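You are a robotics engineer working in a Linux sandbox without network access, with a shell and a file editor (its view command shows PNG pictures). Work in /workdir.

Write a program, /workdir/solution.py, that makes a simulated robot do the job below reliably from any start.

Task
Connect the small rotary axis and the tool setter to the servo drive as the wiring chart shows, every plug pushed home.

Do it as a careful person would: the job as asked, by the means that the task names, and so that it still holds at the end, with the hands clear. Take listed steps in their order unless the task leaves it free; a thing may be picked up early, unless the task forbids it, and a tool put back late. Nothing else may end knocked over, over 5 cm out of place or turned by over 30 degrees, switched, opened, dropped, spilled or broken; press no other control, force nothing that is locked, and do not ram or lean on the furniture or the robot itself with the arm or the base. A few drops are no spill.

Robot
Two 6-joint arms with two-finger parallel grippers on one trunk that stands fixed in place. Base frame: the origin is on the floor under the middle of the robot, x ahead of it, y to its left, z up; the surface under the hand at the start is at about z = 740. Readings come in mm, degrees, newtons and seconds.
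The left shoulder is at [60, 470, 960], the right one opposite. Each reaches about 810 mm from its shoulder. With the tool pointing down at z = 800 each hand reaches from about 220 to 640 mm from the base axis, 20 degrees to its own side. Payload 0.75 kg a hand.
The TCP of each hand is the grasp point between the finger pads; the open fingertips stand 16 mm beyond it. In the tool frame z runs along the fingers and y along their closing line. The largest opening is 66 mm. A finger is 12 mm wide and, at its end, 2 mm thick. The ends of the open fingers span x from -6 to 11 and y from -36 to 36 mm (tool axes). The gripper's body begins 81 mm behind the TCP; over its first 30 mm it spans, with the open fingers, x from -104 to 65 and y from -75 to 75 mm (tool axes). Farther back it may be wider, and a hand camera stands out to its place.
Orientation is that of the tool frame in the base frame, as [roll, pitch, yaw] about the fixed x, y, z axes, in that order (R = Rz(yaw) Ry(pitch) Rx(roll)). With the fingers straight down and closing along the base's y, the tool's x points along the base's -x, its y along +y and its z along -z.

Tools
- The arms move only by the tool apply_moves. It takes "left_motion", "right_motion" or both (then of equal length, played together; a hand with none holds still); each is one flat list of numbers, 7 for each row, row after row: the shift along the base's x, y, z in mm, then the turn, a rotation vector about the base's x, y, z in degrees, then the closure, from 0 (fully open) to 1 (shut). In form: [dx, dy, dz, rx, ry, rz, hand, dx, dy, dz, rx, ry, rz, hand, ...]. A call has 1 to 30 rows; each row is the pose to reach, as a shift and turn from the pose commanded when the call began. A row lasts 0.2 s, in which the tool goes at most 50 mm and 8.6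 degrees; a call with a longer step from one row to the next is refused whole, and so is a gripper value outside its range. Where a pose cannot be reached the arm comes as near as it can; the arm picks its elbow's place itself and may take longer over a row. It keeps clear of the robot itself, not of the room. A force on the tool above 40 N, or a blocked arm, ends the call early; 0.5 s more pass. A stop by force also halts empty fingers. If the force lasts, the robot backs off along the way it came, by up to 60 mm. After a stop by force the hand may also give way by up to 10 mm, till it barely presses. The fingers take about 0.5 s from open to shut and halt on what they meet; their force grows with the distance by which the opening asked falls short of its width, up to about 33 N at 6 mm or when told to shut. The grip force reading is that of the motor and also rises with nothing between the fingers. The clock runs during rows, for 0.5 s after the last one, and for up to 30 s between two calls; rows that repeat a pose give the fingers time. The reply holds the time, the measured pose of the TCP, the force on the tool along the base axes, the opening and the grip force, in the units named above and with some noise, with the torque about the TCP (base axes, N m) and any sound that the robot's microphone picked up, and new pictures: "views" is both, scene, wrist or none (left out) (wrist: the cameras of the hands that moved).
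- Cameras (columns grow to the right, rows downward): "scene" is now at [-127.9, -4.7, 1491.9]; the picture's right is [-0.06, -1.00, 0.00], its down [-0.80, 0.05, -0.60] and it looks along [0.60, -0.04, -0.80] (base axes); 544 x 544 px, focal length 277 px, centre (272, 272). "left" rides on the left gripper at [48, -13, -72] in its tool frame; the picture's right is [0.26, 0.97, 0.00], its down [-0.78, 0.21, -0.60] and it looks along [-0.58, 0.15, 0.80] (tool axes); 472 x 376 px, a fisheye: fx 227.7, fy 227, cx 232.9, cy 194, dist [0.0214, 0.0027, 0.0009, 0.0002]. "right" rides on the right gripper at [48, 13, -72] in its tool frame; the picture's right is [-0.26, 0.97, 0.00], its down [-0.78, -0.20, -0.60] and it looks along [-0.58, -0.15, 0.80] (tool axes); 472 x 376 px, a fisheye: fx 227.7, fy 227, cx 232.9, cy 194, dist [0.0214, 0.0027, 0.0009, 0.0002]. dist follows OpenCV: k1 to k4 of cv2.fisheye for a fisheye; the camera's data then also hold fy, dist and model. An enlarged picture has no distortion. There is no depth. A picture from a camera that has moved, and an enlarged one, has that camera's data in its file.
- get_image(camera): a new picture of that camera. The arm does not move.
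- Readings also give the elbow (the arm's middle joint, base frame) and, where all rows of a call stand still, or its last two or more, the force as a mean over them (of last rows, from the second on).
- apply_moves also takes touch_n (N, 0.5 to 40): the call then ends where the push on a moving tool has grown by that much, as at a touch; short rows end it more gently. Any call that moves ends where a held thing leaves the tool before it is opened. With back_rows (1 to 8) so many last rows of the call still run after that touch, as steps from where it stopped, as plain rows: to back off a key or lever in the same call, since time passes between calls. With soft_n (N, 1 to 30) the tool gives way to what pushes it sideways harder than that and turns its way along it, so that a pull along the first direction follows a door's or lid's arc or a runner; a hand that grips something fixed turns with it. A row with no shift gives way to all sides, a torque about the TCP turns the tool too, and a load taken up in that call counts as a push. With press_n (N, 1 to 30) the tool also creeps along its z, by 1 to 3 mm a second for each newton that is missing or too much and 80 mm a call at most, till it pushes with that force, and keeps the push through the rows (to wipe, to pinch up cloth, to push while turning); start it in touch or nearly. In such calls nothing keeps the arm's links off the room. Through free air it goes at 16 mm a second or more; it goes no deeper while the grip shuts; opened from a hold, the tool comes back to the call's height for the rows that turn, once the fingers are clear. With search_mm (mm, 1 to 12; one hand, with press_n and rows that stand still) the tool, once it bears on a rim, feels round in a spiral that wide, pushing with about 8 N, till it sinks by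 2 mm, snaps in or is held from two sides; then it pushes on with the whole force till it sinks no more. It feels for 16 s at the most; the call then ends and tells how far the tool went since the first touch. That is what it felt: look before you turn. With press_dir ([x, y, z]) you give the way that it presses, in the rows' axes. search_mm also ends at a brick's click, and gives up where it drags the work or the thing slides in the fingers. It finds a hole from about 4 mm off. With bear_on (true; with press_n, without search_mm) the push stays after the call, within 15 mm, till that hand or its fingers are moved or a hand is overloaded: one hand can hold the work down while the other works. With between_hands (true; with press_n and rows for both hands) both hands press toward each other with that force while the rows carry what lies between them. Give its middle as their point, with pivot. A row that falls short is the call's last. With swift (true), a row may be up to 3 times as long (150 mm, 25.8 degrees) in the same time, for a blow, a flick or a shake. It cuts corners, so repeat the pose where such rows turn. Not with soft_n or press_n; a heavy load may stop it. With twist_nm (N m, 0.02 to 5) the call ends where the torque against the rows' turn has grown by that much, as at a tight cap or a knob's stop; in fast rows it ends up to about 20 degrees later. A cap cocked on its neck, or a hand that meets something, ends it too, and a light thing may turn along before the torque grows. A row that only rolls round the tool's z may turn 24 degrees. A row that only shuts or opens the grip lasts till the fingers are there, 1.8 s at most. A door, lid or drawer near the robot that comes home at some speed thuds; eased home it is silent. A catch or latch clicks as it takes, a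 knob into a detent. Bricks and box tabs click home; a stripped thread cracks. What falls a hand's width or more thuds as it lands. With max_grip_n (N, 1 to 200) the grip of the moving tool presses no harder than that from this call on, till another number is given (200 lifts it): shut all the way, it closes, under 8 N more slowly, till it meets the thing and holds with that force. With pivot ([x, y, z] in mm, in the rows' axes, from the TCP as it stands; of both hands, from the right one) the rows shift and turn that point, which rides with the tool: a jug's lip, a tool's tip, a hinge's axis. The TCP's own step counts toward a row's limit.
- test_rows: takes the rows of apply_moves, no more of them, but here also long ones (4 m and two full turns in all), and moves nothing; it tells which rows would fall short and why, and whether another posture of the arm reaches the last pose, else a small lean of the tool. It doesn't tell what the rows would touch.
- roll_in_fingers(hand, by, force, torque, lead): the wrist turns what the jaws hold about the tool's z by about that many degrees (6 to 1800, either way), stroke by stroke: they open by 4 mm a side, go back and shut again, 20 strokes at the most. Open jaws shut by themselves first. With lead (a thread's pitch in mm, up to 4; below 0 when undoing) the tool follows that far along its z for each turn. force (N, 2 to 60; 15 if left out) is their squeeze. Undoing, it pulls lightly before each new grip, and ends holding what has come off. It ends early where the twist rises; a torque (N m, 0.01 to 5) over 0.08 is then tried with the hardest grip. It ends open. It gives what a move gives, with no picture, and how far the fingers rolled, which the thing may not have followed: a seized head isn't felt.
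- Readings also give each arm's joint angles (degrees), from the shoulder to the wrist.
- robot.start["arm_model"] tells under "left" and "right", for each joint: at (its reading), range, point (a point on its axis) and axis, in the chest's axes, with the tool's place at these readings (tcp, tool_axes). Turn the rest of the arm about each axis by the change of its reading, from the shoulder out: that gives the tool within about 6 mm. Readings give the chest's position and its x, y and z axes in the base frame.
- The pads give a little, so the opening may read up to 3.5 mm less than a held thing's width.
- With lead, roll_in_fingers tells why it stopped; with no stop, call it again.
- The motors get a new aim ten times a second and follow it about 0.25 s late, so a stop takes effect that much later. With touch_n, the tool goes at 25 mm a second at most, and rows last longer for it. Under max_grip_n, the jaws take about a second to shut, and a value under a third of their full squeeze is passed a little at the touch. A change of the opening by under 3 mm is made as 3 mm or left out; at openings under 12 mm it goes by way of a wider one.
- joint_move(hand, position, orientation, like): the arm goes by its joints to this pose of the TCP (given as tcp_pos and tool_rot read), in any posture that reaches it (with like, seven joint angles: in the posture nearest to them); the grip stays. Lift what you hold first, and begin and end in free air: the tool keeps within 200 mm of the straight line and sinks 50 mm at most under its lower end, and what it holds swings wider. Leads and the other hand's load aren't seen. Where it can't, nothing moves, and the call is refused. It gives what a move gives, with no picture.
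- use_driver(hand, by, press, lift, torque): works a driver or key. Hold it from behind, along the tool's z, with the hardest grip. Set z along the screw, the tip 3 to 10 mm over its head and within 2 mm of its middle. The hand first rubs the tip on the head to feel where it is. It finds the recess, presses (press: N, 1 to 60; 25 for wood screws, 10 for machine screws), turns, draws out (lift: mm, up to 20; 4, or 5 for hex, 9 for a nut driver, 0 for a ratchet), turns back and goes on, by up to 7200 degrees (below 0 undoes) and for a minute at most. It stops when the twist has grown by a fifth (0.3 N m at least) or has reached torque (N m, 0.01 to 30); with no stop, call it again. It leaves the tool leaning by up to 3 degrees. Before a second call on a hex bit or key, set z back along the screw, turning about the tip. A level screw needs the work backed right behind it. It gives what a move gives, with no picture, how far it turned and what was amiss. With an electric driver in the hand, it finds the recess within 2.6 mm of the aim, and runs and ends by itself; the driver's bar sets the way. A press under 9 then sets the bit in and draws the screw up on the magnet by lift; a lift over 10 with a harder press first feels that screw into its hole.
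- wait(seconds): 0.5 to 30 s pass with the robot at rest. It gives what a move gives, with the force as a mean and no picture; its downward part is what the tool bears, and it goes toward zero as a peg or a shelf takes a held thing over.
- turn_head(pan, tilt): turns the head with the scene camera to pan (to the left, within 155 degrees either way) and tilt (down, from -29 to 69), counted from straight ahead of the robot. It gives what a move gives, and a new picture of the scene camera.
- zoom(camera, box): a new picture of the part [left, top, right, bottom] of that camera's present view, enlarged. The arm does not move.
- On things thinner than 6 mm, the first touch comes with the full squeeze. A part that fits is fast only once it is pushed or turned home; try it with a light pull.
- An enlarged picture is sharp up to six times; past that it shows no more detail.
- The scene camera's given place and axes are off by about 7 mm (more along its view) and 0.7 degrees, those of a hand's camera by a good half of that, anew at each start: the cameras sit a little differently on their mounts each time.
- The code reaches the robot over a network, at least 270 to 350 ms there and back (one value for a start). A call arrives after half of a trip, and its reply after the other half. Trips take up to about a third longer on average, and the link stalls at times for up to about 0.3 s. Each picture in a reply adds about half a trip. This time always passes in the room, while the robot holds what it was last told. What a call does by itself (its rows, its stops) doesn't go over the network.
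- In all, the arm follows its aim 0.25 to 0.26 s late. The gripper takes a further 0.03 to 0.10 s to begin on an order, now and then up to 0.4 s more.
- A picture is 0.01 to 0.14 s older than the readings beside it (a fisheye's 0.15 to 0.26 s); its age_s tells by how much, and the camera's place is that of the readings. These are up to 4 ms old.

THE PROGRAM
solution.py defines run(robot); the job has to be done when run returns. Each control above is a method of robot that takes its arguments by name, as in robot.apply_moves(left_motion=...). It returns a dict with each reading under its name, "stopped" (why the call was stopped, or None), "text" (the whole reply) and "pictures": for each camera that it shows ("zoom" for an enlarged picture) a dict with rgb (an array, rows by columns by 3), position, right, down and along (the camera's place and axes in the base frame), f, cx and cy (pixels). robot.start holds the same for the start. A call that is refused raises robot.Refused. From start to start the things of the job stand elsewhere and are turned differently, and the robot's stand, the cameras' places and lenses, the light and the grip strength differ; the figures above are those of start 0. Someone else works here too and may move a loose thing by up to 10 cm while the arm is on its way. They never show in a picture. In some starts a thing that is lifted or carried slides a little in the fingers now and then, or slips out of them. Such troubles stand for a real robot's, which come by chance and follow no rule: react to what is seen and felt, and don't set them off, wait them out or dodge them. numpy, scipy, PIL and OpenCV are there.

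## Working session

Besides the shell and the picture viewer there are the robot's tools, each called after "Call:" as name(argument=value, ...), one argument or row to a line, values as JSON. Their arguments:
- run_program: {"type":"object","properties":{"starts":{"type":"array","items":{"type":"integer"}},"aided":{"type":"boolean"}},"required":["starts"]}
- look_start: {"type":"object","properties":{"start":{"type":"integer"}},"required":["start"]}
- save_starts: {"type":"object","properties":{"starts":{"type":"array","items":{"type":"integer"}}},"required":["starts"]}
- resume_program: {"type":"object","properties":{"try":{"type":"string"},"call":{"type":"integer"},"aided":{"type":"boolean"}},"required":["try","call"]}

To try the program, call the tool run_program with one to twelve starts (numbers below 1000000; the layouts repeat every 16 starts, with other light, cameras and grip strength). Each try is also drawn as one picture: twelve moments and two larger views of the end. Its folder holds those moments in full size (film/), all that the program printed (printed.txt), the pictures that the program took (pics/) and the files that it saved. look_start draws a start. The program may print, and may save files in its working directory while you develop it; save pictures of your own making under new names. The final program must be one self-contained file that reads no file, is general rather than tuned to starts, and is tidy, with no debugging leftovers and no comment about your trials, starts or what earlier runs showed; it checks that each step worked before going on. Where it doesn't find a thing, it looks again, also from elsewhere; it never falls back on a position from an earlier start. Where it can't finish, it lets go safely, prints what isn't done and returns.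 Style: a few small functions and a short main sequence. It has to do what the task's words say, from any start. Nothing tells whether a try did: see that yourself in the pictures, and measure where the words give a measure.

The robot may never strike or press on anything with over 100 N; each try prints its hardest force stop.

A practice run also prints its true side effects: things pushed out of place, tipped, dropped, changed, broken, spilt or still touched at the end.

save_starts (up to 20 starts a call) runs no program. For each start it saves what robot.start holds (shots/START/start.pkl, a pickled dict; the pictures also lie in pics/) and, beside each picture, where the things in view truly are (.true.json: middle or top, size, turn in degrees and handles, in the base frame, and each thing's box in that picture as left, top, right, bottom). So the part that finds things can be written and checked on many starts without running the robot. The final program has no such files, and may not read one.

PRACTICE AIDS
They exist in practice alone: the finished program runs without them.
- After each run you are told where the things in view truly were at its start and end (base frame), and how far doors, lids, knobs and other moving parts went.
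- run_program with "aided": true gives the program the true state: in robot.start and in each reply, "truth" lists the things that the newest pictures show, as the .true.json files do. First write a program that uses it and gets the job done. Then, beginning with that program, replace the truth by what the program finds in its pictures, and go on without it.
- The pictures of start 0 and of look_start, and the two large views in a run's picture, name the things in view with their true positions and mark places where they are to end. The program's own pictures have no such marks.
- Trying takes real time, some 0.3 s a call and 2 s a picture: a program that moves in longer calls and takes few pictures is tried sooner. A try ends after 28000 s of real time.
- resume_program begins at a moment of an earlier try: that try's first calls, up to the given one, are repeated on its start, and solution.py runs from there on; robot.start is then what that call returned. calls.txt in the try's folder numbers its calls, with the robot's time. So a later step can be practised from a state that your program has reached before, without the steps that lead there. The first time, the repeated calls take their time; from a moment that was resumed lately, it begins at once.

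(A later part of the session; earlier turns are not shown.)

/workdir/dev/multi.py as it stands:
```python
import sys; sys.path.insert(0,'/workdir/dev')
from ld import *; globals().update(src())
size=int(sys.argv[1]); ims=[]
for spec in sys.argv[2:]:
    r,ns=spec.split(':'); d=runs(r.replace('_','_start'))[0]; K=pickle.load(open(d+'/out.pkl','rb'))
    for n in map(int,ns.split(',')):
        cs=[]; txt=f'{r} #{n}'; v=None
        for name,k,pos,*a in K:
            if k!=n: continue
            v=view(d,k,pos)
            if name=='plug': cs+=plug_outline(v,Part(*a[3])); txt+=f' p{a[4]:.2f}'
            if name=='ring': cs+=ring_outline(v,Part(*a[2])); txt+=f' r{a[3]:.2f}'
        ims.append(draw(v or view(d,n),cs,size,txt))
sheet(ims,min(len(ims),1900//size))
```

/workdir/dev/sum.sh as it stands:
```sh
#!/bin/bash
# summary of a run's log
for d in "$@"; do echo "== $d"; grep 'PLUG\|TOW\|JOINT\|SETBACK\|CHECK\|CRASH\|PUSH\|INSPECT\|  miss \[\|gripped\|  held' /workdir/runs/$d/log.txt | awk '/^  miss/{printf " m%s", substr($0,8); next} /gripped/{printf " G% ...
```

Call:
run_program(
  starts=[85,84,86,89,93,96,97,98,99,101,103,107],
  aided=true,
)

```text
start 85: the program ran to its end; ended at 663 s after 411 calls; force stops 0; side effects: none; picture: runs/037_start85/film.png
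truly, at the start (base frame, mm): orange lead middle [293.0, 72.0, 743.0]; orange plug middle [298.0, 314.0, 748.0], turned -1.0 degrees; orange plug middle [289.0, -171.0, 748.0], turned -1.0 degrees; green lead middle [382.0, -26.0, 743.0]; green plug middle [327.0, 210.0, 748.0], turned 13.0 degrees; green plug middle [436.0, -263.0, 748.0], turned 13.0 degrees; blue lead middle [480.0, -102.0, 743.0]; blue plug middle [488.0, 140.0, 748.0], turned -2.0 degrees; blue plug middle [472.0, -345.0, 748.0], turned -2.0 degrees; yellow lead middle [446.0, 180.0, 744.0]; yellow plug middle [435.0, 17.0, 748.0], turned -4.0 degrees
truly, at the end (base frame, mm): orange lead middle [366.0, -125.0, 759.0]; orange plug middle [487.0, -20.0, 788.0], turned -94.0 degrees; orange plug middle [486.0, -210.0, 788.0], turned 94.0 degrees; green lead middle [409.0, -90.0, 757.0]; green plug middle [487.0, 87.0, 788.0], turned -89.0 degrees; green plug middle [487.0, -264.0, 789.0], turned 86.0 degrees; blue lead middle [368.0, -77.0, 759.0]; blue plug middle [487.0, 33.0, 788.0], turned -87.0 degrees; blue plug middle [487.0, -156.0, 788.0], turned 90.0 degrees; yellow lead middle [436.0, 224.0, 755.0]; yellow plug middle [487.0, 141.0, 789.0], turned 84.0 degrees; stepped top jaw middle [343.0, 495.0, 760.0], turned 3.0 degrees; master jaw middle [335.0, 580.0, 759.0], turned -6.0 degrees; stepped top jaw middle [428.0, 495.0, 760.0], turned -4.0 degrees; master jaw middle [420.0, 580.0, 759.0], turned 7.0 degrees; rest pad middle [377.0, -677.0, 761.0], turned -90.0 degrees
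All seven plugs are home.

start 84: the program ran to its end; ended at 601 s after 331 calls; force stops 0; side effects: none; picture: runs/037_start84/film.png
truly, at the start (base frame, mm): orange lead middle [332.0, 29.0, 745.0]; orange plug middle [339.0, 270.0, 749.0], turned -6.0 degrees; orange plug middle [333.0, -210.0, 748.0], turned 0.0 degrees; green lead middle [340.0, 131.0, 743.0]; green plug middle [300.0, 369.0, 748.0], turned 11.0 degrees; green plug middle [378.0, -106.0, 748.0], turned 4.0 degrees; blue lead middle [532.0, 2.0, 743.0]; blue plug middle [537.0, 246.0, 748.0], turned -4.0 degrees; blue plug middle [538.0, -241.0, 748.0], turned 0.0 degrees; yellow lead middle [520.0, 238.0, 744.0]; yellow plug middle [508.0, 65.0, 748.0], turned 8.0 degrees
truly, at the end (base frame, mm): orange lead middle [442.0, 20.0, 762.0]; orange plug middle [537.0, 79.0, 789.0], turned -100.0 degrees; orange plug middle [537.0, -110.0, 788.0], turned 89.0 degrees; green lead middle [449.0, 10.0, 765.0]; green plug middle [537.0, 186.0, 789.0], turned 166.0 degrees; green plug middle [537.0, -164.0, 789.0], turned 88.0 degrees; blue lead middle [424.0, 32.0, 756.0]; blue plug middle [537.0, 132.0, 788.0], turned -90.0 degrees; blue plug middle [536.0, -57.0, 788.0], turned 84.0 degrees; yellow lead middle [478.0, 301.0, 756.0]; yellow plug middle [537.0, 241.0, 789.0], turned 88.0 degrees; stepped top jaw middle [393.0, 595.0, 760.0], turned 3.0 degrees; rest pad middle [427.0, -577.0, 761.0], turned -90.0 degrees; heel post middle [427.0, -619.0, 771.0], turned -90.0 degrees; master jaw middle [385.0, 680.0, 759.0], turned -6.0 degrees; stepped top jaw middle [478.0, 595.0, 760.0], turned -4.0 degrees
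All seven plugs are home.

start 86: the program ran to its end; ended at 666 s after 402 calls; force stops 0; side effects: none; picture: runs/037_start86/film.png
truly, at the start (base frame, mm): orange lead middle [261.0, 52.0, 743.0]; orange plug middle [271.0, 294.0, 748.0], turned -2.0 degrees; orange plug middle [250.0, -190.0, 748.0], turned -2.0 degrees; green lead middle [406.0, 123.0, 744.0]; green plug middle [374.0, 355.0, 748.0], turned 11.0 degrees; green plug middle [467.0, -96.0, 748.0], turned 22.0 degrees; blue lead middle [418.0, -38.0, 744.0]; blue plug middle [385.0, 188.0, 748.0], turned -18.0 degrees; blue plug middle [472.0, -269.0, 748.0], turned 11.0 degrees; yellow lead middle [454.0, 250.0, 744.0]; yellow plug middle [490.0, 102.0, 748.0], turned 23.0 degrees; stepped top jaw middle [343.0, 545.0, 760.0], turned 3.0 degrees; stepped top jaw middle [428.0, 545.0, 760.0], turned -4.0 degrees; wiring chart middle [735.0, 9.0, 873.0], turned -89.0 degrees
truly, at the end (base frame, mm): orange lead middle [367.0, -76.0, 758.0]; orange plug middle [487.0, 30.0, 788.0], turned -91.0 degrees; orange plug middle [487.0, -160.0, 788.0], turned 90.0 degrees; green lead middle [419.0, -33.0, 767.0]; green plug middle [487.0, 138.0, 787.0], turned 88.0 degrees; green plug middle [487.0, -214.0, 788.0], turned -89.0 degrees; blue lead middle [399.0, 6.0, 762.0]; blue plug middle [487.0, 84.0, 787.0], turned -88.0 degrees; blue plug middle [487.0, -106.0, 789.0], turned 80.0 degrees; yellow lead middle [439.0, 281.0, 755.0]; yellow plug middle [487.0, 192.0, 789.0], turned 71.0 degrees; rest pad middle [377.0, -627.0, 761.0], turned -90.0 degrees; stepped top jaw middle [343.0, 545.0, 760.0], turned 3.0 degrees; heel post middle [377.0, -669.0,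 771.0], turned -90.0 degrees; locating pin middle [423.0, -627.0, 769.0], turned -90.0 degrees; stepped top jaw middle [428.0, 545.0, 760.0], turned -4.0 degrees
All seven plugs are home.

start 89: the program ran to its end; ended at 742 s after 440 calls; force stops 0; side effects: none; picture: runs/037_start89/film.png
truly, at the start (base frame, mm): orange lead middle [261.0, 28.0, 743.0]; orange plug middle [272.0, 270.0, 748.0], turned -3.0 degrees; orange plug middle [250.0, -214.0, 748.0], turned -3.0 degrees; green lead middle [404.0, 100.0, 744.0]; green plug middle [359.0, 333.0, 748.0], turned 18.0 degrees; green plug middle [456.0, -130.0, 748.0], turned 12.0 degrees; blue lead middle [414.0, -4.0, 743.0]; blue plug middle [407.0, 232.0, 748.0], turned 8.0 degrees; blue plug middle [399.0, -242.0, 748.0], turned 0.0 degrees; yellow lead middle [467.0, 194.0, 744.0]; yellow plug middle [448.0, 23.0, 748.0], turned -6.0 degrees
truly, at the end (base frame, mm): orange lead middle [377.0, -37.0, 761.0]; orange plug middle [487.0, 29.0, 789.0], turned -96.0 degrees; orange plug middle [487.0, -160.0, 788.0], turned -91.0 degrees; green lead middle [437.0, -43.0, 756.0]; green plug middle [487.0, 137.0, 787.0], turned 87.0 degrees; green plug middle [487.0, -214.0, 788.0], turned 90.0 degrees; blue lead middle [418.0, -3.0, 761.0]; blue plug middle [487.0, 83.0, 789.0], turned -97.0 degrees; blue plug middle [487.0, -107.0, 789.0], turned 86.0 degrees; yellow lead middle [434.0, 261.0, 752.0]; yellow plug middle [487.0, 191.0, 788.0], turned 90.0 degrees; stepped top jaw middle [343.0, 545.0, 760.0], turned 3.0 degrees; stepped top jaw middle [428.0, 545.0, 760.0], turned -4.0 degrees; master jaw middle [335.0, 630.0, 759.0], turned -6.0 degrees; rest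 pad middle [377.0, -627.0, 761.0], turned -90.0 degrees; heel post middle [377.0, -669.0, 771.0], turned -90.0 degrees
the left hand did not get a grip
a plug was not carried freely: stopped in row 5 (right hand): the held thing left the tool; the commanded pose is now the measured one
All seven plugs are home.

start 93: the program ran to its end; ended at 660 s after 369 calls; force stops 0; side effects: none; picture: runs/037_start93/film.png
truly, at the start (base frame, mm): orange lead middle [370.0, 92.0, 744.0]; orange plug middle [367.0, 327.0, 748.0], turned 4.0 degrees; orange plug middle [389.0, -137.0, 748.0], turned 5.0 degrees; green lead middle [314.0, 94.0, 743.0]; green plug middle [319.0, 336.0, 748.0], turned -1.0 degrees; green plug middle [310.0, -149.0, 748.0], turned -1.0 degrees; blue lead middle [358.0, 8.0, 744.0]; blue plug middle [363.0, 245.0, 748.0], turned 0.0 degrees; blue plug middle [350.0, -230.0, 748.0], turned 2.0 degrees; yellow lead middle [406.0, 236.0, 745.0]; yellow plug middle [416.0, 75.0, 748.0], turned 1.0 degrees; wiring chart middle [679.0, 10.0, 873.0], turned -90.0 degrees
truly, at the end (base frame, mm): orange lead middle [320.0, -47.0, 757.0]; orange plug middle [437.0, 30.0, 788.0], turned -94.0 degrees; orange plug middle [436.0, -160.0, 787.0], turned 96.0 degrees; green lead middle [349.0, -41.0, 768.0]; green plug middle [436.0, 137.0, 789.0], turned -96.0 degrees; green plug middle [437.0, -214.0, 787.0], turned 103.0 degrees; blue lead middle [345.0, -24.0, 759.0]; blue plug middle [437.0, 82.0, 787.0], turned -87.0 degrees; blue plug middle [437.0, -106.0, 789.0], turned 84.0 degrees; yellow lead middle [384.0, 255.0, 752.0]; yellow plug middle [437.0, 191.0, 788.0], turned 91.0 degrees; stepped top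 jaw middle [293.0, 545.0, 760.0], turned 3.0 degrees; stepped top jaw middle [378.0, 545.0, 760.0], turned -4.0 degrees; rest pad middle [327.0, -627.0, 761.0], turned -90.0 degrees; master jaw middle [285.0, 630.0, 759.0], turned -6.0 degrees; locating pin middle [373.0, -627.0, 769.0], turned -90.0 degrees
All seven plugs are home.

start 96: the program ran to its end; ended at 1338 s after 858 calls; force stops 0; side effects: none; picture: runs/037_start96/film.png
truly, at the start (base frame, mm): orange lead middle [417.0, -2.0, 744.0]; orange plug middle [360.0, 233.0, 748.0], turned 15.0 degrees; orange plug middle [477.0, -235.0, 748.0], turned 8.0 degrees; green lead middle [337.0, -83.0, 743.0]; green plug middle [323.0, 159.0, 748.0], turned 3.0 degrees; green plug middle [352.0, -325.0, 748.0], turned 3.0 degrees; blue lead middle [453.0, -103.0, 743.0]; blue plug middle [460.0, 137.0, 748.0], turned 3.0 degrees; blue plug middle [447.0, -343.0, 748.0], turned 2.0 degrees; yellow lead middle [455.0, 131.0, 744.0]; yellow plug middle [471.0, -29.0, 751.0], turned 66.0 degrees; wiring chart middle [715.0, -112.0, 873.0], turned -90.0 degrees; stepped top jaw middle [343.0, 445.0, 760.0], turned 3.0 degrees
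truly, at the end (base frame, mm): orange lead middle [372.0, -154.0, 755.0]; orange plug middle [487.0, -71.0, 787.0], turned -92.0 degrees; orange plug middle [486.0, -260.0, 788.0], turned -92.0 degrees; green lead middle [404.0, -143.0, 762.0]; green plug middle [487.0, 37.0, 788.0], turned -88.0 degrees; green plug middle [487.0, -314.0, 788.0], turned 87.0 degrees; blue lead middle [384.0, -127.0, 763.0]; blue plug middle [487.0, -15.0, 788.0], turned -94.0 degrees; blue plug middle [487.0, -206.0, 788.0], turned 88.0 degrees; yellow lead middle [430.0, 166.0, 754.0]; yellow plug middle [486.0, 92.0, 789.0], turned 84.0 degrees; stepped top jaw middle [343.0, 445.0, 760.0], turned 3.0 degrees; master jaw middle [335.0, 530.0, 759.0], turned -6.0 degrees; stepped top jaw middle [428.0, 445.0, 760.0], turned -4.0 degrees; master jaw middle [420.0, 530.0, 759.0], turned 7.0 degrees; stepped top jaw middle [513.0, 445.0, 760.0], turned 9.0 degrees
the orange plug did not go home
the fingers did not get round the blue plug
All seven plugs are home.

start 97: the program ran to its end; ended at 637 s after 380 calls; force stops 0; side effects: none; picture: runs/037_start97/film.png
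truly, at the start (base frame, mm): orange lead middle [235.0, 22.0, 743.0]; orange plug middle [234.0, 265.0, 748.0], turned 0.0 degrees; orange plug middle [237.0, -220.0, 748.0], turned 0.0 degrees; green lead middle [275.0, 109.0, 743.0]; green plug middle [271.0, 351.0, 748.0], turned 1.0 degrees; green plug middle [280.0, -133.0, 748.0], turned 1.0 degrees; blue lead middle [383.0, 130.0, 743.0]; blue plug middle [384.0, 373.0, 748.0], turned 0.0 degrees; blue plug middle [382.0, -112.0, 748.0], turned 0.0 degrees; yellow lead middle [390.0, 243.0, 746.0]; yellow plug middle [389.0, 87.0, 748.0], turned -2.0 degrees; wiring chart middle [675.0, -5.0, 873.0], turned -86.0 degrees
truly, at the end (base frame, mm): orange lead middle [315.0, -75.0, 760.0]; orange plug middle [437.0, 30.0, 788.0], turned -92.0 degrees; orange plug middle [437.0, -160.0, 787.0], turned -97.0 degrees; green lead middle [351.0, -41.0, 767.0]; green plug middle [436.0, 137.0, 789.0], turned -97.0 degrees; green plug middle [437.0, -214.0, 788.0], turned 87.0 degrees; blue lead middle [319.0, -24.0, 756.0]; blue plug middle [437.0, 84.0, 789.0], turned -95.0 degrees; blue plug middle [437.0, -106.0, 788.0], turned 91.0 degrees; yellow lead middle [383.0, 271.0, 756.0]; yellow plug middle [437.0, 191.0, 788.0], turned 90.0 degrees; stepped top jaw middle [293.0, 545.0, 760.0], turned 3.0 degrees; rest pad middle [327.0, -627.0, 761.0], turned -90.0 degrees; stepped top jaw middle [378.0, 545.0, 760.0], turned -4.0 degrees; locating pin middle [373.0, -627.0, 769.0], turned -90.0 degrees; heel post middle [327.0, -669.0, 771.0], turned -90.0 degrees
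All seven plugs are home.

start 98: the program ran to its end; ended at 642 s after 378 calls; force stops 0; side effects: none; picture: runs/037_start98/film.png
truly, at the start (base frame, mm): orange lead middle [326.0, 118.0, 743.0]; orange plug middle [276.0, 355.0, 748.0], turned 12.0 degrees; orange plug middle [377.0, -119.0, 748.0], turned 12.0 degrees; green lead middle [261.0, -33.0, 743.0]; green plug middle [272.0, 210.0, 748.0], turned -3.0 degrees; green plug middle [250.0, -275.0, 748.0], turned -3.0 degrees; blue lead middle [418.0, -48.0, 743.0]; blue plug middle [416.0, 194.0, 748.0], turned 1.0 degrees; blue plug middle [421.0, -291.0, 748.0], turned 1.0 degrees; yellow lead middle [395.0, 246.0, 744.0]; yellow plug middle [400.0, 91.0, 748.0], turned -1.0 degrees; wiring chart middle [672.0, 58.0, 873.0], turned -90.0 degrees
truly, at the end (base frame, mm): orange lead middle [320.0, -77.0, 757.0]; orange plug middle [437.0, 30.0, 788.0], turned -91.0 degrees; orange plug middle [436.0, -160.0, 788.0], turned 108.0 degrees; green lead middle [349.0, -42.0, 767.0]; green plug middle [437.0, 137.0, 789.0], turned -98.0 degrees; green plug middle [436.0, -214.0, 788.0], turned 95.0 degrees; blue lead middle [340.0, -29.0, 759.0]; blue plug middle [437.0, 82.0, 788.0], turned -89.0 degrees; blue plug middle [436.0, -107.0, 788.0], turned 92.0 degrees; yellow lead middle [387.0, 273.0, 753.0]; yellow plug middle [437.0, 191.0, 789.0], turned 89.0 degrees; stepped top jaw middle [293.0, 545.0, 760.0], turned 3.0 degrees; stepped top jaw middle [378.0, 545.0, 760.0], turned -4.0 degrees; rest pad middle [327.0, -627.0, 761.0], turned -90.0 degrees; locating pin middle [373.0, -627.0, 769.0], turned -90.0 degrees; master jaw middle [285.0, 630.0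, 759.0], turned -6.0 degrees
All seven plugs are home.

start 99: the program ran to its end; ended at 465 s after 277 calls; force stops 0; side effects: none; picture: runs/037_start99/film.png
truly, at the start (base frame, mm): orange lead middle [301.0, 37.0, 743.0]; orange plug middle [304.0, 280.0, 748.0], turned -1.0 degrees; orange plug middle [298.0, -205.0, 748.0], turned -1.0 degrees; green lead middle [375.0, 20.0, 743.0]; green plug middle [361.0, 262.0, 748.0], turned 3.0 degrees; green plug middle [388.0, -223.0, 748.0], turned 3.0 degrees; blue lead middle [454.0, 61.0, 743.0]; blue plug middle [452.0, 303.0, 748.0], turned 0.0 degrees; blue plug middle [455.0, -182.0, 748.0], turned 0.0 degrees; yellow lead middle [498.0, 217.0, 744.0]; yellow plug middle [478.0, 50.0, 748.0], turned -3.0 degrees
truly, at the end (base frame, mm): orange lead middle [416.0, -80.0, 761.0]; orange plug middle [537.0, 29.0, 789.0], turned -94.0 degrees; orange plug middle [537.0, -161.0, 788.0], turned 87.0 degrees; green lead middle [452.0, -41.0, 765.0]; green plug middle [537.0, 137.0, 788.0], turned -87.0 degrees; green plug middle [537.0, -214.0, 788.0], turned 88.0 degrees; blue lead middle [419.0, -28.0, 755.0]; blue plug middle [537.0, 83.0, 787.0], turned -85.0 degrees; blue plug middle [537.0, -106.0, 787.0], turned 96.0 degrees; yellow lead middle [482.0, 267.0, 754.0]; yellow plug middle [537.0, 191.0, 788.0], turned 91.0 degrees; stepped top jaw middle [393.0, 545.0, 760.0], turned 3.0 degrees; rest pad middle [427.0, -627.0, 761.0], turned -90.0 degrees; heel post middle [427.0, -669.0, 771.0], turned -90.0 degrees; master jaw middle [385.0, 630.0, 759.0], turned -6.0 degrees; stepped top jaw middle [478.0, 545.0, 760.0], turned -4.0 degrees
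All seven plugs are home.

start 101: the program ran to its end; ended at 617 s after 397 calls; force stops 0; side effects: none; picture: runs/037_start101/film.png
truly, at the start (base frame, mm): orange lead middle [293.0, 72.0, 743.0]; orange plug middle [298.0, 314.0, 748.0], turned -1.0 degrees; orange plug middle [289.0, -171.0, 748.0], turned -1.0 degrees; green lead middle [382.0, -26.0, 743.0]; green plug middle [327.0, 210.0, 748.0], turned 13.0 degrees; green plug middle [436.0, -263.0, 748.0], turned 13.0 degrees; blue lead middle [480.0, -102.0, 743.0]; blue plug middle [488.0, 140.0, 748.0], turned -2.0 degrees; blue plug middle [472.0, -345.0, 748.0], turned -2.0 degrees; yellow lead middle [446.0, 180.0, 744.0]; yellow plug middle [435.0, 17.0, 748.0], turned -4.0 degrees
truly, at the end (base frame, mm): orange lead middle [366.0, -115.0, 758.0]; orange plug middle [487.0, -20.0, 788.0], turned -93.0 degrees; orange plug middle [487.0, -210.0, 788.0], turned 91.0 degrees; green lead middle [405.0, -91.0, 761.0]; green plug middle [487.0, 86.0, 789.0], turned -97.0 degrees; green plug middle [487.0, -264.0, 788.0], turned 91.0 degrees; blue lead middle [391.0, -75.0, 757.0]; blue plug middle [487.0, 34.0, 788.0], turned -93.0 degrees; blue plug middle [487.0, -156.0, 788.0], turned 88.0 degrees; yellow lead middle [436.0, 222.0, 753.0]; yellow plug middle [487.0, 141.0, 788.0], turned 90.0 degrees; stepped top jaw middle [343.0, 495.0, 760.0], turned 3.0 degrees; master jaw middle [335.0, 580.0, 759.0], turned -6.0 degrees; stepped top jaw middle [428.0, 495.0, 760.0], turned -4.0 degrees; master jaw middle [420.0, 580.0, 759.0], turned 7.0 degrees; rest pad middle [377.0, -677.0, 761.0], turned -90.0 degrees
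All seven plugs are home.

start 103: the program ran to its end; ended at 932 s after 566 calls; force stops 0; side effects: none; picture: runs/037_start103/film.png
truly, at the start (base frame, mm): orange lead middle [250.0, -103.0, 743.0]; orange plug middle [240.0, 139.0, 748.0], turned 2.0 degrees; orange plug middle [260.0, -345.0, 748.0], turned 2.0 degrees; green lead middle [451.0, -101.0, 743.0]; green plug middle [471.0, 141.0, 748.0], turned -5.0 degrees; green plug middle [430.0, -343.0, 748.0], turned -5.0 degrees; blue lead middle [352.0, -70.0, 743.0]; blue plug middle [316.0, 170.0, 748.0], turned 8.0 degrees; blue plug middle [388.0, -310.0, 748.0], turned 8.0 degrees; yellow lead middle [449.0, 120.0, 744.0]; yellow plug middle [433.0, -47.0, 748.0], turned -1.0 degrees; wiring chart middle [727.0, -32.0, 873.0], turned -93.0 degrees
truly, at the end (base frame, mm): orange lead middle [368.0, -157.0, 759.0]; orange plug middle [487.0, -72.0, 787.0], turned -88.0 degrees; orange plug middle [487.0, -260.0, 788.0], turned 94.0 degrees; green lead middle [405.0, -137.0, 763.0]; green plug middle [487.0, 38.0, 789.0], turned -96.0 degrees; green plug middle [487.0, -314.0, 787.0], turned -100.0 degrees; blue lead middle [393.0, -99.0, 759.0]; blue plug middle [487.0, -16.0, 788.0], turned -92.0 degrees; blue plug middle [487.0, -206.0, 788.0], turned 90.0 degrees; yellow lead middle [435.0, 172.0, 754.0]; yellow plug middle [487.0, 90.0, 788.0], turned 92.0 degrees; stepped top jaw middle [343.0, 445.0, 760.0], turned 3.0 degrees; master jaw middle [335.0, 530.0, 759.0], turned -6.0 degrees; stepped top jaw middle [428.0, 445.0, 760.0], turned -4.0 degrees; master jaw middle [420.0, 530.0, 759.0], turned 7.0 degrees; stepped top jaw middle [513.0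, 445.0, 760.0], turned 9.0 degrees
the right hand did not get a grip
a plug was not carried freely: stopped in row 5 (left hand): the held thing left the tool; the commanded pose is now the measured one
the right hand did not get a grip
the green plug is not where it was
another lead lies over the green plug
the right hand did not get a grip
another lead lies over the green plug
All seven plugs are home.

start 107: the program ran to its end; ended at 743 s after 427 calls; force stops 0; side effects: none; picture: runs/037_start107/film.png
truly, at the start (base frame, mm): orange lead middle [347.0, 172.0, 743.0]; orange plug middle [340.0, 414.0, 748.0], turned 2.0 degrees; orange plug middle [354.0, -71.0, 748.0], turned 2.0 degrees; green lead middle [479.0, 166.0, 743.0]; green plug middle [469.0, 407.0, 748.0], turned 3.0 degrees; green plug middle [497.0, -73.0, 748.0], turned 8.0 degrees; blue lead middle [437.0, 76.0, 743.0]; blue plug middle [371.0, 311.0, 748.0], turned 16.0 degrees; blue plug middle [503.0, -159.0, 748.0], turned 20.0 degrees; yellow lead middle [509.0, 273.0, 747.0]; yellow plug middle [542.0, 116.0, 748.0], turned 15.0 degrees
truly, at the end (base frame, mm): orange lead middle [418.0, -26.0, 757.0]; orange plug middle [537.0, 79.0, 787.0], turned -84.0 degrees; orange plug middle [537.0, -110.0, 787.0], turned 99.0 degrees; green lead middle [506.0, 6.0, 771.0]; green plug middle [536.0, 187.0, 788.0], turned -86.0 degrees; green plug middle [537.0, -164.0, 788.0], turned 89.0 degrees; blue lead middle [415.0, 39.0, 760.0]; blue plug middle [537.0, 133.0, 788.0], turned -90.0 degrees; blue plug middle [536.0, -56.0, 788.0], turned -89.0 degrees; yellow lead middle [481.0, 317.0, 756.0]; yellow plug middle [537.0, 241.0, 789.0],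 turned 87.0 degrees; stepped top jaw middle [393.0, 595.0, 760.0], turned 3.0 degrees; rest pad middle [427.0, -577.0, 761.0], turned -90.0 degrees; heel post middle [427.0, -619.0, 771.0], turned -90.0 degrees; locating pin middle [473.0, -577.0, 769.0], turned -90.0 degrees; master jaw middle [385.0, 680.0, 759.0], turned -6.0 degrees
another lead lies over the orange plug
another lead lies over the blue plug
All seven plugs are home.
```

```bash
cd /workdir; dev/sum.sh 037_start96 037_start103
```

```text
== 037_start96

TOW yellow [469.5 -35.5 748.3] left at [439.3 88.1 742. ] -60.52 tilt 30 roll 6 by [-100 32 0] 0.00
PLUG yellow [434.5 20.5 748.3] left along -5 tilt 25 roll 0 m[ 4.2 -2.8 0.4] m[ 5.7 -3.5 -0.3] m[ 4.7 -3.6 0.4] G[ 4.1 -0.2 10.3] h(-1,24,11 r0) h(-1,24,11 r0)
 PUSH yellow left True st13 home=True 12.00
TOW orange [ 474.8 -239. 748.3] right at [ 472.4 -194.9 742. ] 101.91 tilt 0 roll -24 by [-75 32 0] 0.00
TOW orange [ 402.9 -215.5 748.3] right at [ 401. -171.6 742. ] -82.67 tilt 0 roll 0 by [-50 32 0] 0.00
TOW blue [454. 139.4 748.3] right at [ 441.5 -119.3 742. ] 57.68 tilt 15 roll -6 by [-150 -128 0] -25.00
PLUG orange [ 354.7 -185.5 748.3] right along -9 tilt 25 roll 0 m[-1.5 -2.6 1. ] G[ 3.6 -1.6 9. ]
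PLUG orange [353.2 241. 748.3] left along -9 tilt 25 roll 0 m[1.2 0.7 0.5] G[3.7 0.9 9.4] [- h(-10,25,8 r0) h(-7,24,8 r-35) h(-11,25,9 r0)
 PUSH orange right False st16 h(-10,22,9 r0)
 PUSH orange right False st25 h(-9,17,9 r0)
 PUSH orange right False st25
SETBACK the orange plug did not go home
PLUG orange [ 380.3 -265.1 748.3] right along -9 tilt 25 roll 0 m[ 2.2 2.9 -0.6] G[ 3.7 -0.3 9.3]
PLUG orange [402.5 26. 748.3] left along -9 tilt 25 roll 0 m[ 3.3 -2. -0. ] G[ 3.8 -0.2 9.5] h(-5,25,8 r0) h(-5,24,8 r-35) h(-5,25,9 r0)
 PUSH orange right True st0 home=True 12.00 h(-5,24,10 r-35)
 PUSH orange left True st9 home=True 11.25
TOW blue [470.1 -12.7 748.3] right at [459.7 -97.9 742. ] 76.98 tilt 15 roll -18 by [-150 0 0] -50.00
TOW blue [462.3 -17.7 748.3] right at [ 439. -100.4 742. ] 71.09 tilt 30 roll -6 by [-125 0 0] -50.00
PLUG green [ 343.4 -333.6 748.3] right along -9 tilt 25 roll 0 m[-0.7 -2.5 1.2] G[ 3.6 -2.3 9.2]
PLUG green [318.8 160.6 748.3] left along -9 tilt 25 roll 0 m[0.4 3.1 1.7] G[ 4. 1.2 10. ] h(-10,24,8 r0) h(-9,25,9 r-5) h(-11,25,9 r0)
 PUSH green right True st0 home=True 10.50 h(-8,25,10 r-5)
 PUSH green left True st10 home=True 11.00
TOW blue [403.1 -73.3 748.3] right at [ 323.4 -143.3 742. ] 101.88 tilt 0 roll 0 by [0 0 0] 25.00
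TOW blue [412.1 -67.7 748.3] right at [ 332.3 -125. 742. ] 63.01 tilt 0 roll 0 by [-50 64 0] 0.00
PLUG blue [ 466.1 -396.4 748.3] right along -9 tilt 30 roll 6 m[ 2.1 0.8 -0.6] G[ 4.3 -1.3 10.1]
PLUG blue [374.1 -86.2 748.3] left along -5 tilt 30 roll -6 m[2.8 0.8 3.8] m[ 9.2 -3.7 2. ] m[ 9. -4. -1.1]
SETBACK the fingers did not get round the blue plug
PLUG blue [ 461.6 -397.1 748.3] right along -9 tilt 25 roll 12 m[ 1.6 -1.1 -0.7] G[ 4.5 -1.3 11. ]
PLUG blue [ 376.9 -100.6 748.3] left along -9 tilt 30 roll -6 m[ 5.8 -3.2 0.1] m[ 6.7 -2.8 -0.4] m[ 5.1 -4.7 1. ] G[ 5.1 -0.4 11.7] h(-8,25,11 r0) h(-7,29,10 r-15) h(-9,25,11 r0)
 PUSH blue right True st0 home=True 10.75 h(-6,29,12 r-15)
 PUSH blue left True st16 home=True 12.00

== 037_start103

PLUG yellow [419.2 -39.5 748.3] left along -9 tilt 30 roll 12 m[ 1.2 -0.4 1. ] G[ 5.2 -0.7 11.7] h(-10,30,12 r0) h(-10,30,12 r0)
 PUSH yellow left True st0 home=True 11.00
TOW green [456.9 160.2 748.3] left at [451.5 60.5 742. ] -85.64 tilt 15 roll 18 by [-75 -96 0] 0.00
PLUG orange [ 246.9 -336.4 748.3] right along -9 tilt 25 roll 0 m[ 1.2 -2.6 -1.1] G[ 3.1 -1.2 8. ]
PLUG orange [227.5 158.9 748.3] left along -9 tilt 25 roll 18 m[0.9 2.2 2.3] G[ 5.7 -0. 13.8] h(-6,25,7 r0) h(-12,24,13 r-35) h(-8,25,8 r0)
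 PUSH orange right True st0 home=True 12.75 h(-11,24,14 r-35)
 PUSH orange left True st9 home=True 11.50
TOW green [413.9 59.5 748.3] right at [398.9 18.2 742. ] 65.22 tilt 30 roll 0 by [-125 -128 0] -50.00
TOW green [ 321.1 -102.2 748.3] right at [ 322.4 -102.9 742. ] 109.94 tilt 0 roll 0 by [-25 64 0] -25.00
SETBACK the right hand did not get a grip
PLUG green [ 419.2 -349. 748.3] right along -9 tilt 25 roll 6 m[ 2.5 -0.8 -2.5] G[ 3.5 -1. 8.9]
PLUG green [326.5 -95.3 748.3] left along -9 tilt 19 roll -18 m[ 2.2 4.1 -0.9] G[ 5.1 0.2 13.4]
SETBACK a plug was not carried freely: stopped in row 5 (left hand): the held thing left the tool; the commanded pose is now the measured one
TOW blue [ 378.1 -301.2 748.3] right at [ 354.5 -161.6 742. ] -67.03 tilt 0 roll 0 by [ 0 32 0] -25.00
SETBACK the right hand did not get a grip
PLUG blue [ 381.7 -304.2 748.3] right along -5 tilt 25 roll 0 m[ 0.9 -0.7 -1.3] G[ 3. -1.1 8. ]
PLUG blue [309.3 187.2 748.3] left along -9 tilt 19 roll 0 m[-0. -1.3 1.5] G[ 3.8 -0.1 9.8] h(-3,25,8 r0) h(-9,18,9 r-20) h(-5,25,8 r0)
 PUSH blue right True st0 home=True 10.75 h(-8,19,10 r-20)
 PUSH blue left True st0 home=True 11.25
PLUG green [ 363.8 -372. 748.3] right along -9 tilt 25 roll 0 m[ 1.6 -3. -2. ] G[ 3. -1.1 7.8]
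PLUG green [327.8 -93.6 748.3] left along -5 tilt 25 roll -18
SETBACK the green plug is not where it was
PLUG green [ 358.3 -372.5 748.3] right along -9 tilt 25 roll 0 m[ 2.1 -1.1 -1.2] G[ 2.8 -1.2 7.6]
PLUG green [326.8 -94.6 748.3] left along -5 tilt 30 roll -12 m[ 3.3 2.5 -2.8] G[ 4.5 -0.1 10.6]
SETBACK another lead lies over the green plug
TOW green [ 325.3 -100.2 748.3] right at [319.2 -88.9 742. ] 126.34 tilt 0 roll 0 by [-25 32 0] 0.00
SETBACK the right hand did not get a grip
PLUG green [ 359.9 -370.9 748.3] right along -9 tilt 25 roll 0 m[ 0.7 -2.4 -0.9] G[ 3. -1.1 7.9]
PLUG green [330.4 -97.4 748.3] left along -9 tilt 19 roll -18 m[ 3.5 1.6 -0.8] G[ 5.7 -0.2 15.1]
SETBACK another lead lies over the green plug
TOW green [331.5 -98.6 748.3] right at [306. -89.3 742. ] 3.46 tilt 0 roll 0 by [-25 64 0] 0.00
PLUG green [ 367.4 -371.5 748.3] right along -9 tilt 25 roll 0 m[ 1.6 -1.6 -1.9] G[ 3. -1.1 7.8]
PLUG green [316.7 -25.9 748.3] left along -9 tilt 25 roll 0 m[2.6 0.8 0.4] G[3.9 0.3 9.8] [- h(-6,25,7 r0) h(-7,25,9 r0) h(-8,26,8 r0)
 PUSH green right True st0 home=True 11.75 h(-7,25,10 r0)
 PUSH green left True st12 home=True 11.50
```

```bash
cd /workdir; awk '/PLUG orange/{c++} c==2' runs/037_start96/log.txt | grep -n -E "tip-ring|final miss|  push|PUSH|fit_ring|    r t" | sed -n 1,75p | cut -c1-210 | awk 'NR>4' | sed 's/stopped.*//' | cut -c1-175
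```

```text
28:    r t: 368.0 by [18.3  4.5 -8.4] [ 0.5 -0.4 -0.1] p [ 420.5 -258.   798. ] F [-2.1 -1.6  0.8] gap 15.20 32.70
30:  fit_ring #78 [ 506.1 -262.6  790.2] [-3.  -0.7] score 0.88 share 1.00
31:  tip-ring [-51.1   1.   -2.2] angle [2.5 0.6]
32:    r t: 370.8 by [14.2  0.3  2.6] [ 0.   0.6 -2.5] p [ 435.5 -255.4  801.4] F [-2.8 -1.7  0.4] gap 15.20 32.70
34:  fit_ring #79 [ 506.8 -261.8  790.2] [-3.8 -1.8] score 0.74 share 0.81
35:  tip-ring [-37.5   1.8  -0.1] angle [1.2 1.1]
36:    r t: 373.3 by [ 9.7 -1.3  0.7] [ 0.   1.1 -1.2] p [ 445.2 -256.6  801.8] F [-2.4 -1.6  0. ] gap 15.20 32.90
38:  fit_ring #80 [ 505.9 -260.7  791. ] [-3.   0.6] score 0.63 share 0.63
39:  tip-ring [-27.1   0.2   0.8] angle [-0.7 -2.1]
40:    r t: 375.8 by [ 6.7 -0.7 -2. ] [-0.1 -2.   0.7] p [ 452.  -258.   799.9] F [-1.9  0.2  1. ] gap 15.20 33.20
42:  fit_ring #81 [ 505.9 -260.7  790.9] [-3.   0.6] score 0.57 share 0.53
43:  tip-ring [-19.9  -0.8  -0.3] angle [-0.1 -0.4]
44:    r t: 378.3 by [7.8 0.6 0. ] [-0.  -0.4  0.1] p [ 459.3 -258.7  798.5] F [-2.3 -1.8  1.1] gap 15.20 32.80
46:  fit_ring #82 [ 505.9 -260.3  791.2] [-3.   0.6] score 0.51 share 0.47
47:  tip-ring [-12.3  -1.3  -1.7] angle [ 0. -0.]
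48:    r t: 380.7 by [7.3 1.2 1.7] [0. 0. 0.] p [ 466.8 -254.9  800.6] F [-2.6 -1.5  1.2] gap 15.20 33.20
49:  final miss [-0.2 -2.6 -0.4]
50:    r t: 398.6 by [0. 0. 0.] [0. 0. 0.] p [ 471.5 -259.4  796.4] F [-5.2  1.1 -1.8] gap 15.20 33.00 the right tool went since the first touch: [0.3, -5.6, -2.2]
52:  push 0 21.75 pin [-0.5 -1.2 -4.7] e [ 0.6 -0.9] lever 33.44
53:    r t: 401.1 by [ 1.3 -0.1 -0. ] [0. 0. 0.] p [ 471.9 -259.5  796.5] F [-10.1  -0.5   1.7] gap 15.20 33.00
55:  push 1 21.75 pin [-0.1 -1.1 -4.7] e [ 0.4 -1. ] lever 33.37
56:    r t: 403.4 by [ 1.3 -0.3 -0.2] [0. 0. 0.] p [ 471.9 -259.6  796.6] F [-9.7 -0.6 -0.4] gap 15.20 33.00
58:  push 2 21.75 pin [-0.2 -1.  -4.6] e [ 0.4 -1. ] lever 33.32
59:    r t: 405.7 by [ 1.3 -0.3 -0.1] [0. 0. 0.] p [ 471.9 -259.5  796.7] F [-14.3  -0.1  -1.7] gap 15.20 32.60
61:  push 3 21.75 pin [-0.2 -1.1 -4.7] e [ 0.4 -1. ] lever 33.39
62:    r t: 407.9 by [ 1.3 -0.3 -0.2] [0. 0. 0.] p [ 472.  -259.7  796.6] F [-16.8  -2.5   2. ] gap 15.20 33.00
64:  push 4 21.75 pin [ 0.2 -1.  -4.9] e [ 0.4 -1.2] lever 33.64
65:    r t: 410.1 by [ 1.3 -0.3 -0.3] [0. 0. 0.] p [ 472.  -259.5  796.7] F [-19.2  -2.1   0.7] gap 15.20 33.30
67:  push 5 21.75 pin [-0.1 -1.2 -5. ] e [ 0.2 -1.2] lever 33.45
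68:    r t: 412.4 by [ 1.3 -0.4 -0.3] [0. 0. 0.] p [ 472.1 -259.5  796.7] F [-22.2  -3.1   1.4] gap 15.20 33.00
70:  push 6 21.75 pin [-0.  -1.2 -5. ] e [ 0.2 -1.2] lever 33.40
71:    r t: 414.6 by [ 1.3 -0.4 -0.3] [0. 0. 0.] p [ 472.2 -259.4  796.7] F [-25.9  -4.5   2.8] gap 15.20 32.90
73:  push 7 21.75 pin [ 0.1 -1.  -5. ] e [ 0.2 -1.3] lever 33.42
74:    r t: 416.9 by [ 0.6 -0.1 -0.7] [0. 0. 0.] p [ 472.4 -259.2  796.6] F [-29.4  -3.6   3.4] gap 15.20 32.60
76:  push 8 21.75 pin [ 0.3 -1.1 -5.1] e [ 0.1 -1.3] lever 33.43
77:    r t: 419.2 by [-1.   0.5 -1.6] [0. 0. 0.] p [ 472.5 -258.9  796.4] F [-28.   -1.9   6.7] gap 15.20 33.20
79:  push 9 21.50 pin [ 0.6 -1.  -5.2] e [-0.  -1.3] lever 33.66
80:    r t: 421.6 by [-0.5  0.2 -1.3] [0. 0. 0.] p [ 472.6 -258.8  796.1] F [-29.4  -2.8   6.9] gap 15.20 33.10
82:  push 10 21.00 pin [ 0.4 -0.8 -5.3] e [-0.1 -1.1] lever 33.35
83:    r t: 423.8 by [-1.   0.4 -1.4] [0. 0. 0.] p [ 472.7 -258.8  795.9] F [-28.4  -3.2   7.3] gap 15.20 33.30
85:  push 11 21.00 pin [ 0.2 -1.1 -5.2] e [-0.2 -0.8] lever 33.04
86:    r t: 426.1 by [-0.7  0.2 -1. ] [0. 0. 0.] p [ 472.7 -258.8  795.5] F [-28.2  -1.7   7.7] gap 15.20 33.00
88:  push 12 21.75 pin [ 0.3 -1.1 -5.3] e [-0.2 -0.5] lever 33.09
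89:    r t: 428.4 by [-0.6  0.2 -0.7] [0. 0. 0.] p [ 472.7 -258.7  794.9] F [-26.8  -2.9   8.1] gap 15.20 33.30
91:  push 13 18.00 pin [ 0.1 -0.9 -5.5] e [-0.1 -0.2] lever 32.83
92:    r t: 430.6 by [ 0.1 -0.2 -0.1] [0. 0. 0.] p [ 472.7 -258.7  794.5] F [-25.7  -3.5   6.7] gap 15.20 33.20
94:  push 14 19.50 pin [-0.  -0.9 -5.6] e [-0.1  0.1] lever 32.77
95:    r t: 433.1 by [ 0.7 -0.4  0.4] [0. 0. 0.] p [ 472.8 -258.6  794.4] F [-24.9  -2.1   7.2] gap 15.20 34.00
97:  push 15 19.25 pin [ 0.1 -0.9 -5.6] e [-0.1  0.2] lever 32.78
98:    r t: 435.4 by [ 1.1 -0.6  0.7] [0. 0. 0.] p [ 472.8 -258.6  794.1] F [-26.5  -3.9   6.4] gap 15.20 33.00
100:  push 16 20.25 pin [ 0.1 -0.7 -6. ] e [0.  0.2] lever 32.78
101:PUSH orange right clicked False steps 16 travel 5.97 most 29.40 pin [ 0.1 -0.7 -6. ] lever 32.78
102:    r t: 437.7 by [-7.8  1.9 -4.6] [0. 0. 0.] p [ 472.4 -258.7  793.1] F [-18.3  -0.7   5.9] gap 15.20 33.00
103:    r t: 438.8 by [-5.7  2.4 -3. ] [0. 0. 0.] p [ 471.9 -258.9  792. ] F [-8.7 -0.4  3.3] gap 15.20 32.80
104:    r t: 440.0 by [-2.7  1.1 -1.4] [0. 0. 0.] p [ 471.7 -258.7  791.5] F [-6.1 -0.7  2.1] gap 15.20 32.90
105:    r t: 441.4 by [-25.   -0.2   0. ] [0. 0. 0.] p [ 445.6 -261.4  781.2] F [ 2.9  2.4 -2.8] gap 15.20 33.00
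106:    r t: 443.9 by [-50.   -0.3  50. ] [0. 0. 0.] p [ 398.2 -259.4  836. ] F [ 2.6  1.9 -3. ] gap 15.20 32.20
109:    r t: 446.2 by [-8.1  1.5 -0.6] [0.7 3.  3.2] p [ 388.3 -257.4  835.8] F [ 2.3  2.5 -2.6] gap 15.20 33.00
110:    r t: 447.5 by [ 19.8  -0.4 -26.4] [ 0.3  0.  -0.3] p [ 405.3 -258.7  818.2] F [-1.4 -1.7  1.5] gap 15.20 33.40
111:    r t: 448.8 by [ 16.8   1.  -19.8] [-0.6  0.6 -0.2] p [ 422.4 -257.9  798.3] F [-2.3 -1.2  0.6] gap 15.20 33.10
113:  fit_ring #101 [ 506.6 -262.4  790.7] [-3.2 -0.4] score 0.90 share 1.00
114:  tip-ring [-50.4   1.7  -2.7] angle [3.2 0.4]
115:    r t: 451.4 by [13.3 -0.1  3. ] [ 0.   0.4 -3.2] p [ 437.3 -255.8  800.8] F [-2.6 -1.   1.5] gap 15.20 33.40
117:  fit_ring #102 [ 508.5 -261.8  790. ] [-5.3 -4.7] score 0.80 share 0.74
118:  tip-ring [-38.2  -0.   -2.3] angle [2.4 4.3]
119:    r t: 454.1 by [10.8  1.2  4.8] [ 0.2  4.3 -2.4] p [ 447.7 -254.1  805.4] F [-2.6 -1.1  0.9] gap 15.20 32.90
121:  fit_ring #103 [ 506.6 -259.7  791.6] [-3.   0.1] score 0.63 share 0.63
122:  tip-ring [-26.8   0.9   1.8] angle [-2.3 -4.7]
123:    r t: 456.6 by [ 5.9 -2.4 -4.5] [-0.3 -4.7  2.3] p [ 457.4 -256.7  804.2] F [0.5 0.9 0.7] gap 15.20 33.80
125:  fit_ring #104 [ 506.6 -260.1  791.3] [-3.   0.1] score 0.41 share 0.47
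126:  tip-ring [-15.9  -0.1   3.3] angle [-0.2 -0.1]
```

```bash
cd /workdir; python3 dev/multi.py 470 037_96:80,82,83,106; awk '/PLUG orange/{c++} c==2' runs/037_start96/log.txt | grep -E "final miss|went since|  push 0 |PUSH" | sed 's/.*the right tool/tool/' | cut -c1-150
```

```text
  final miss [-0.2 -2.6 -0.4]
tool went since the first touch: [0.3, -5.6, -2.2]
  push 0 21.75 pin [-0.5 -1.2 -4.7] e [ 0.6 -0.9] lever 33.44
PUSH orange right clicked False steps 16 travel 5.97 most 29.40 pin [ 0.1 -0.7 -6. ] lever 32.78
  final miss [ 0.6 -0.4  1.2]
tool went since the first touch: [6.0, 0.0, 0.1] stopped in row 1 (right hand): it sank and bears again, or is held from two sides; the com
  push 0 17.25 pin [6.1 1.6 0.6] e [0.  1.2] lever 32.82
PUSH orange right clicked False steps 25 travel 15.81 most 29.50 pin [8.5 1.9 0.5] lever 31.87
  final miss [0.  0.3 1.4]
tool went since the first touch: [5.9, 0.4, -0.5] stopped in row 1 (right hand): it sank and bears again, or is held from two sides; the com
  push 0 17.00 pin [4.8 0.9 0.6] e [-0.3  2.1] lever 31.40
PUSH orange right clicked False steps 25 travel 15.31 most 29.70 pin [7.7 1.6 0.3] lever 30.41
```

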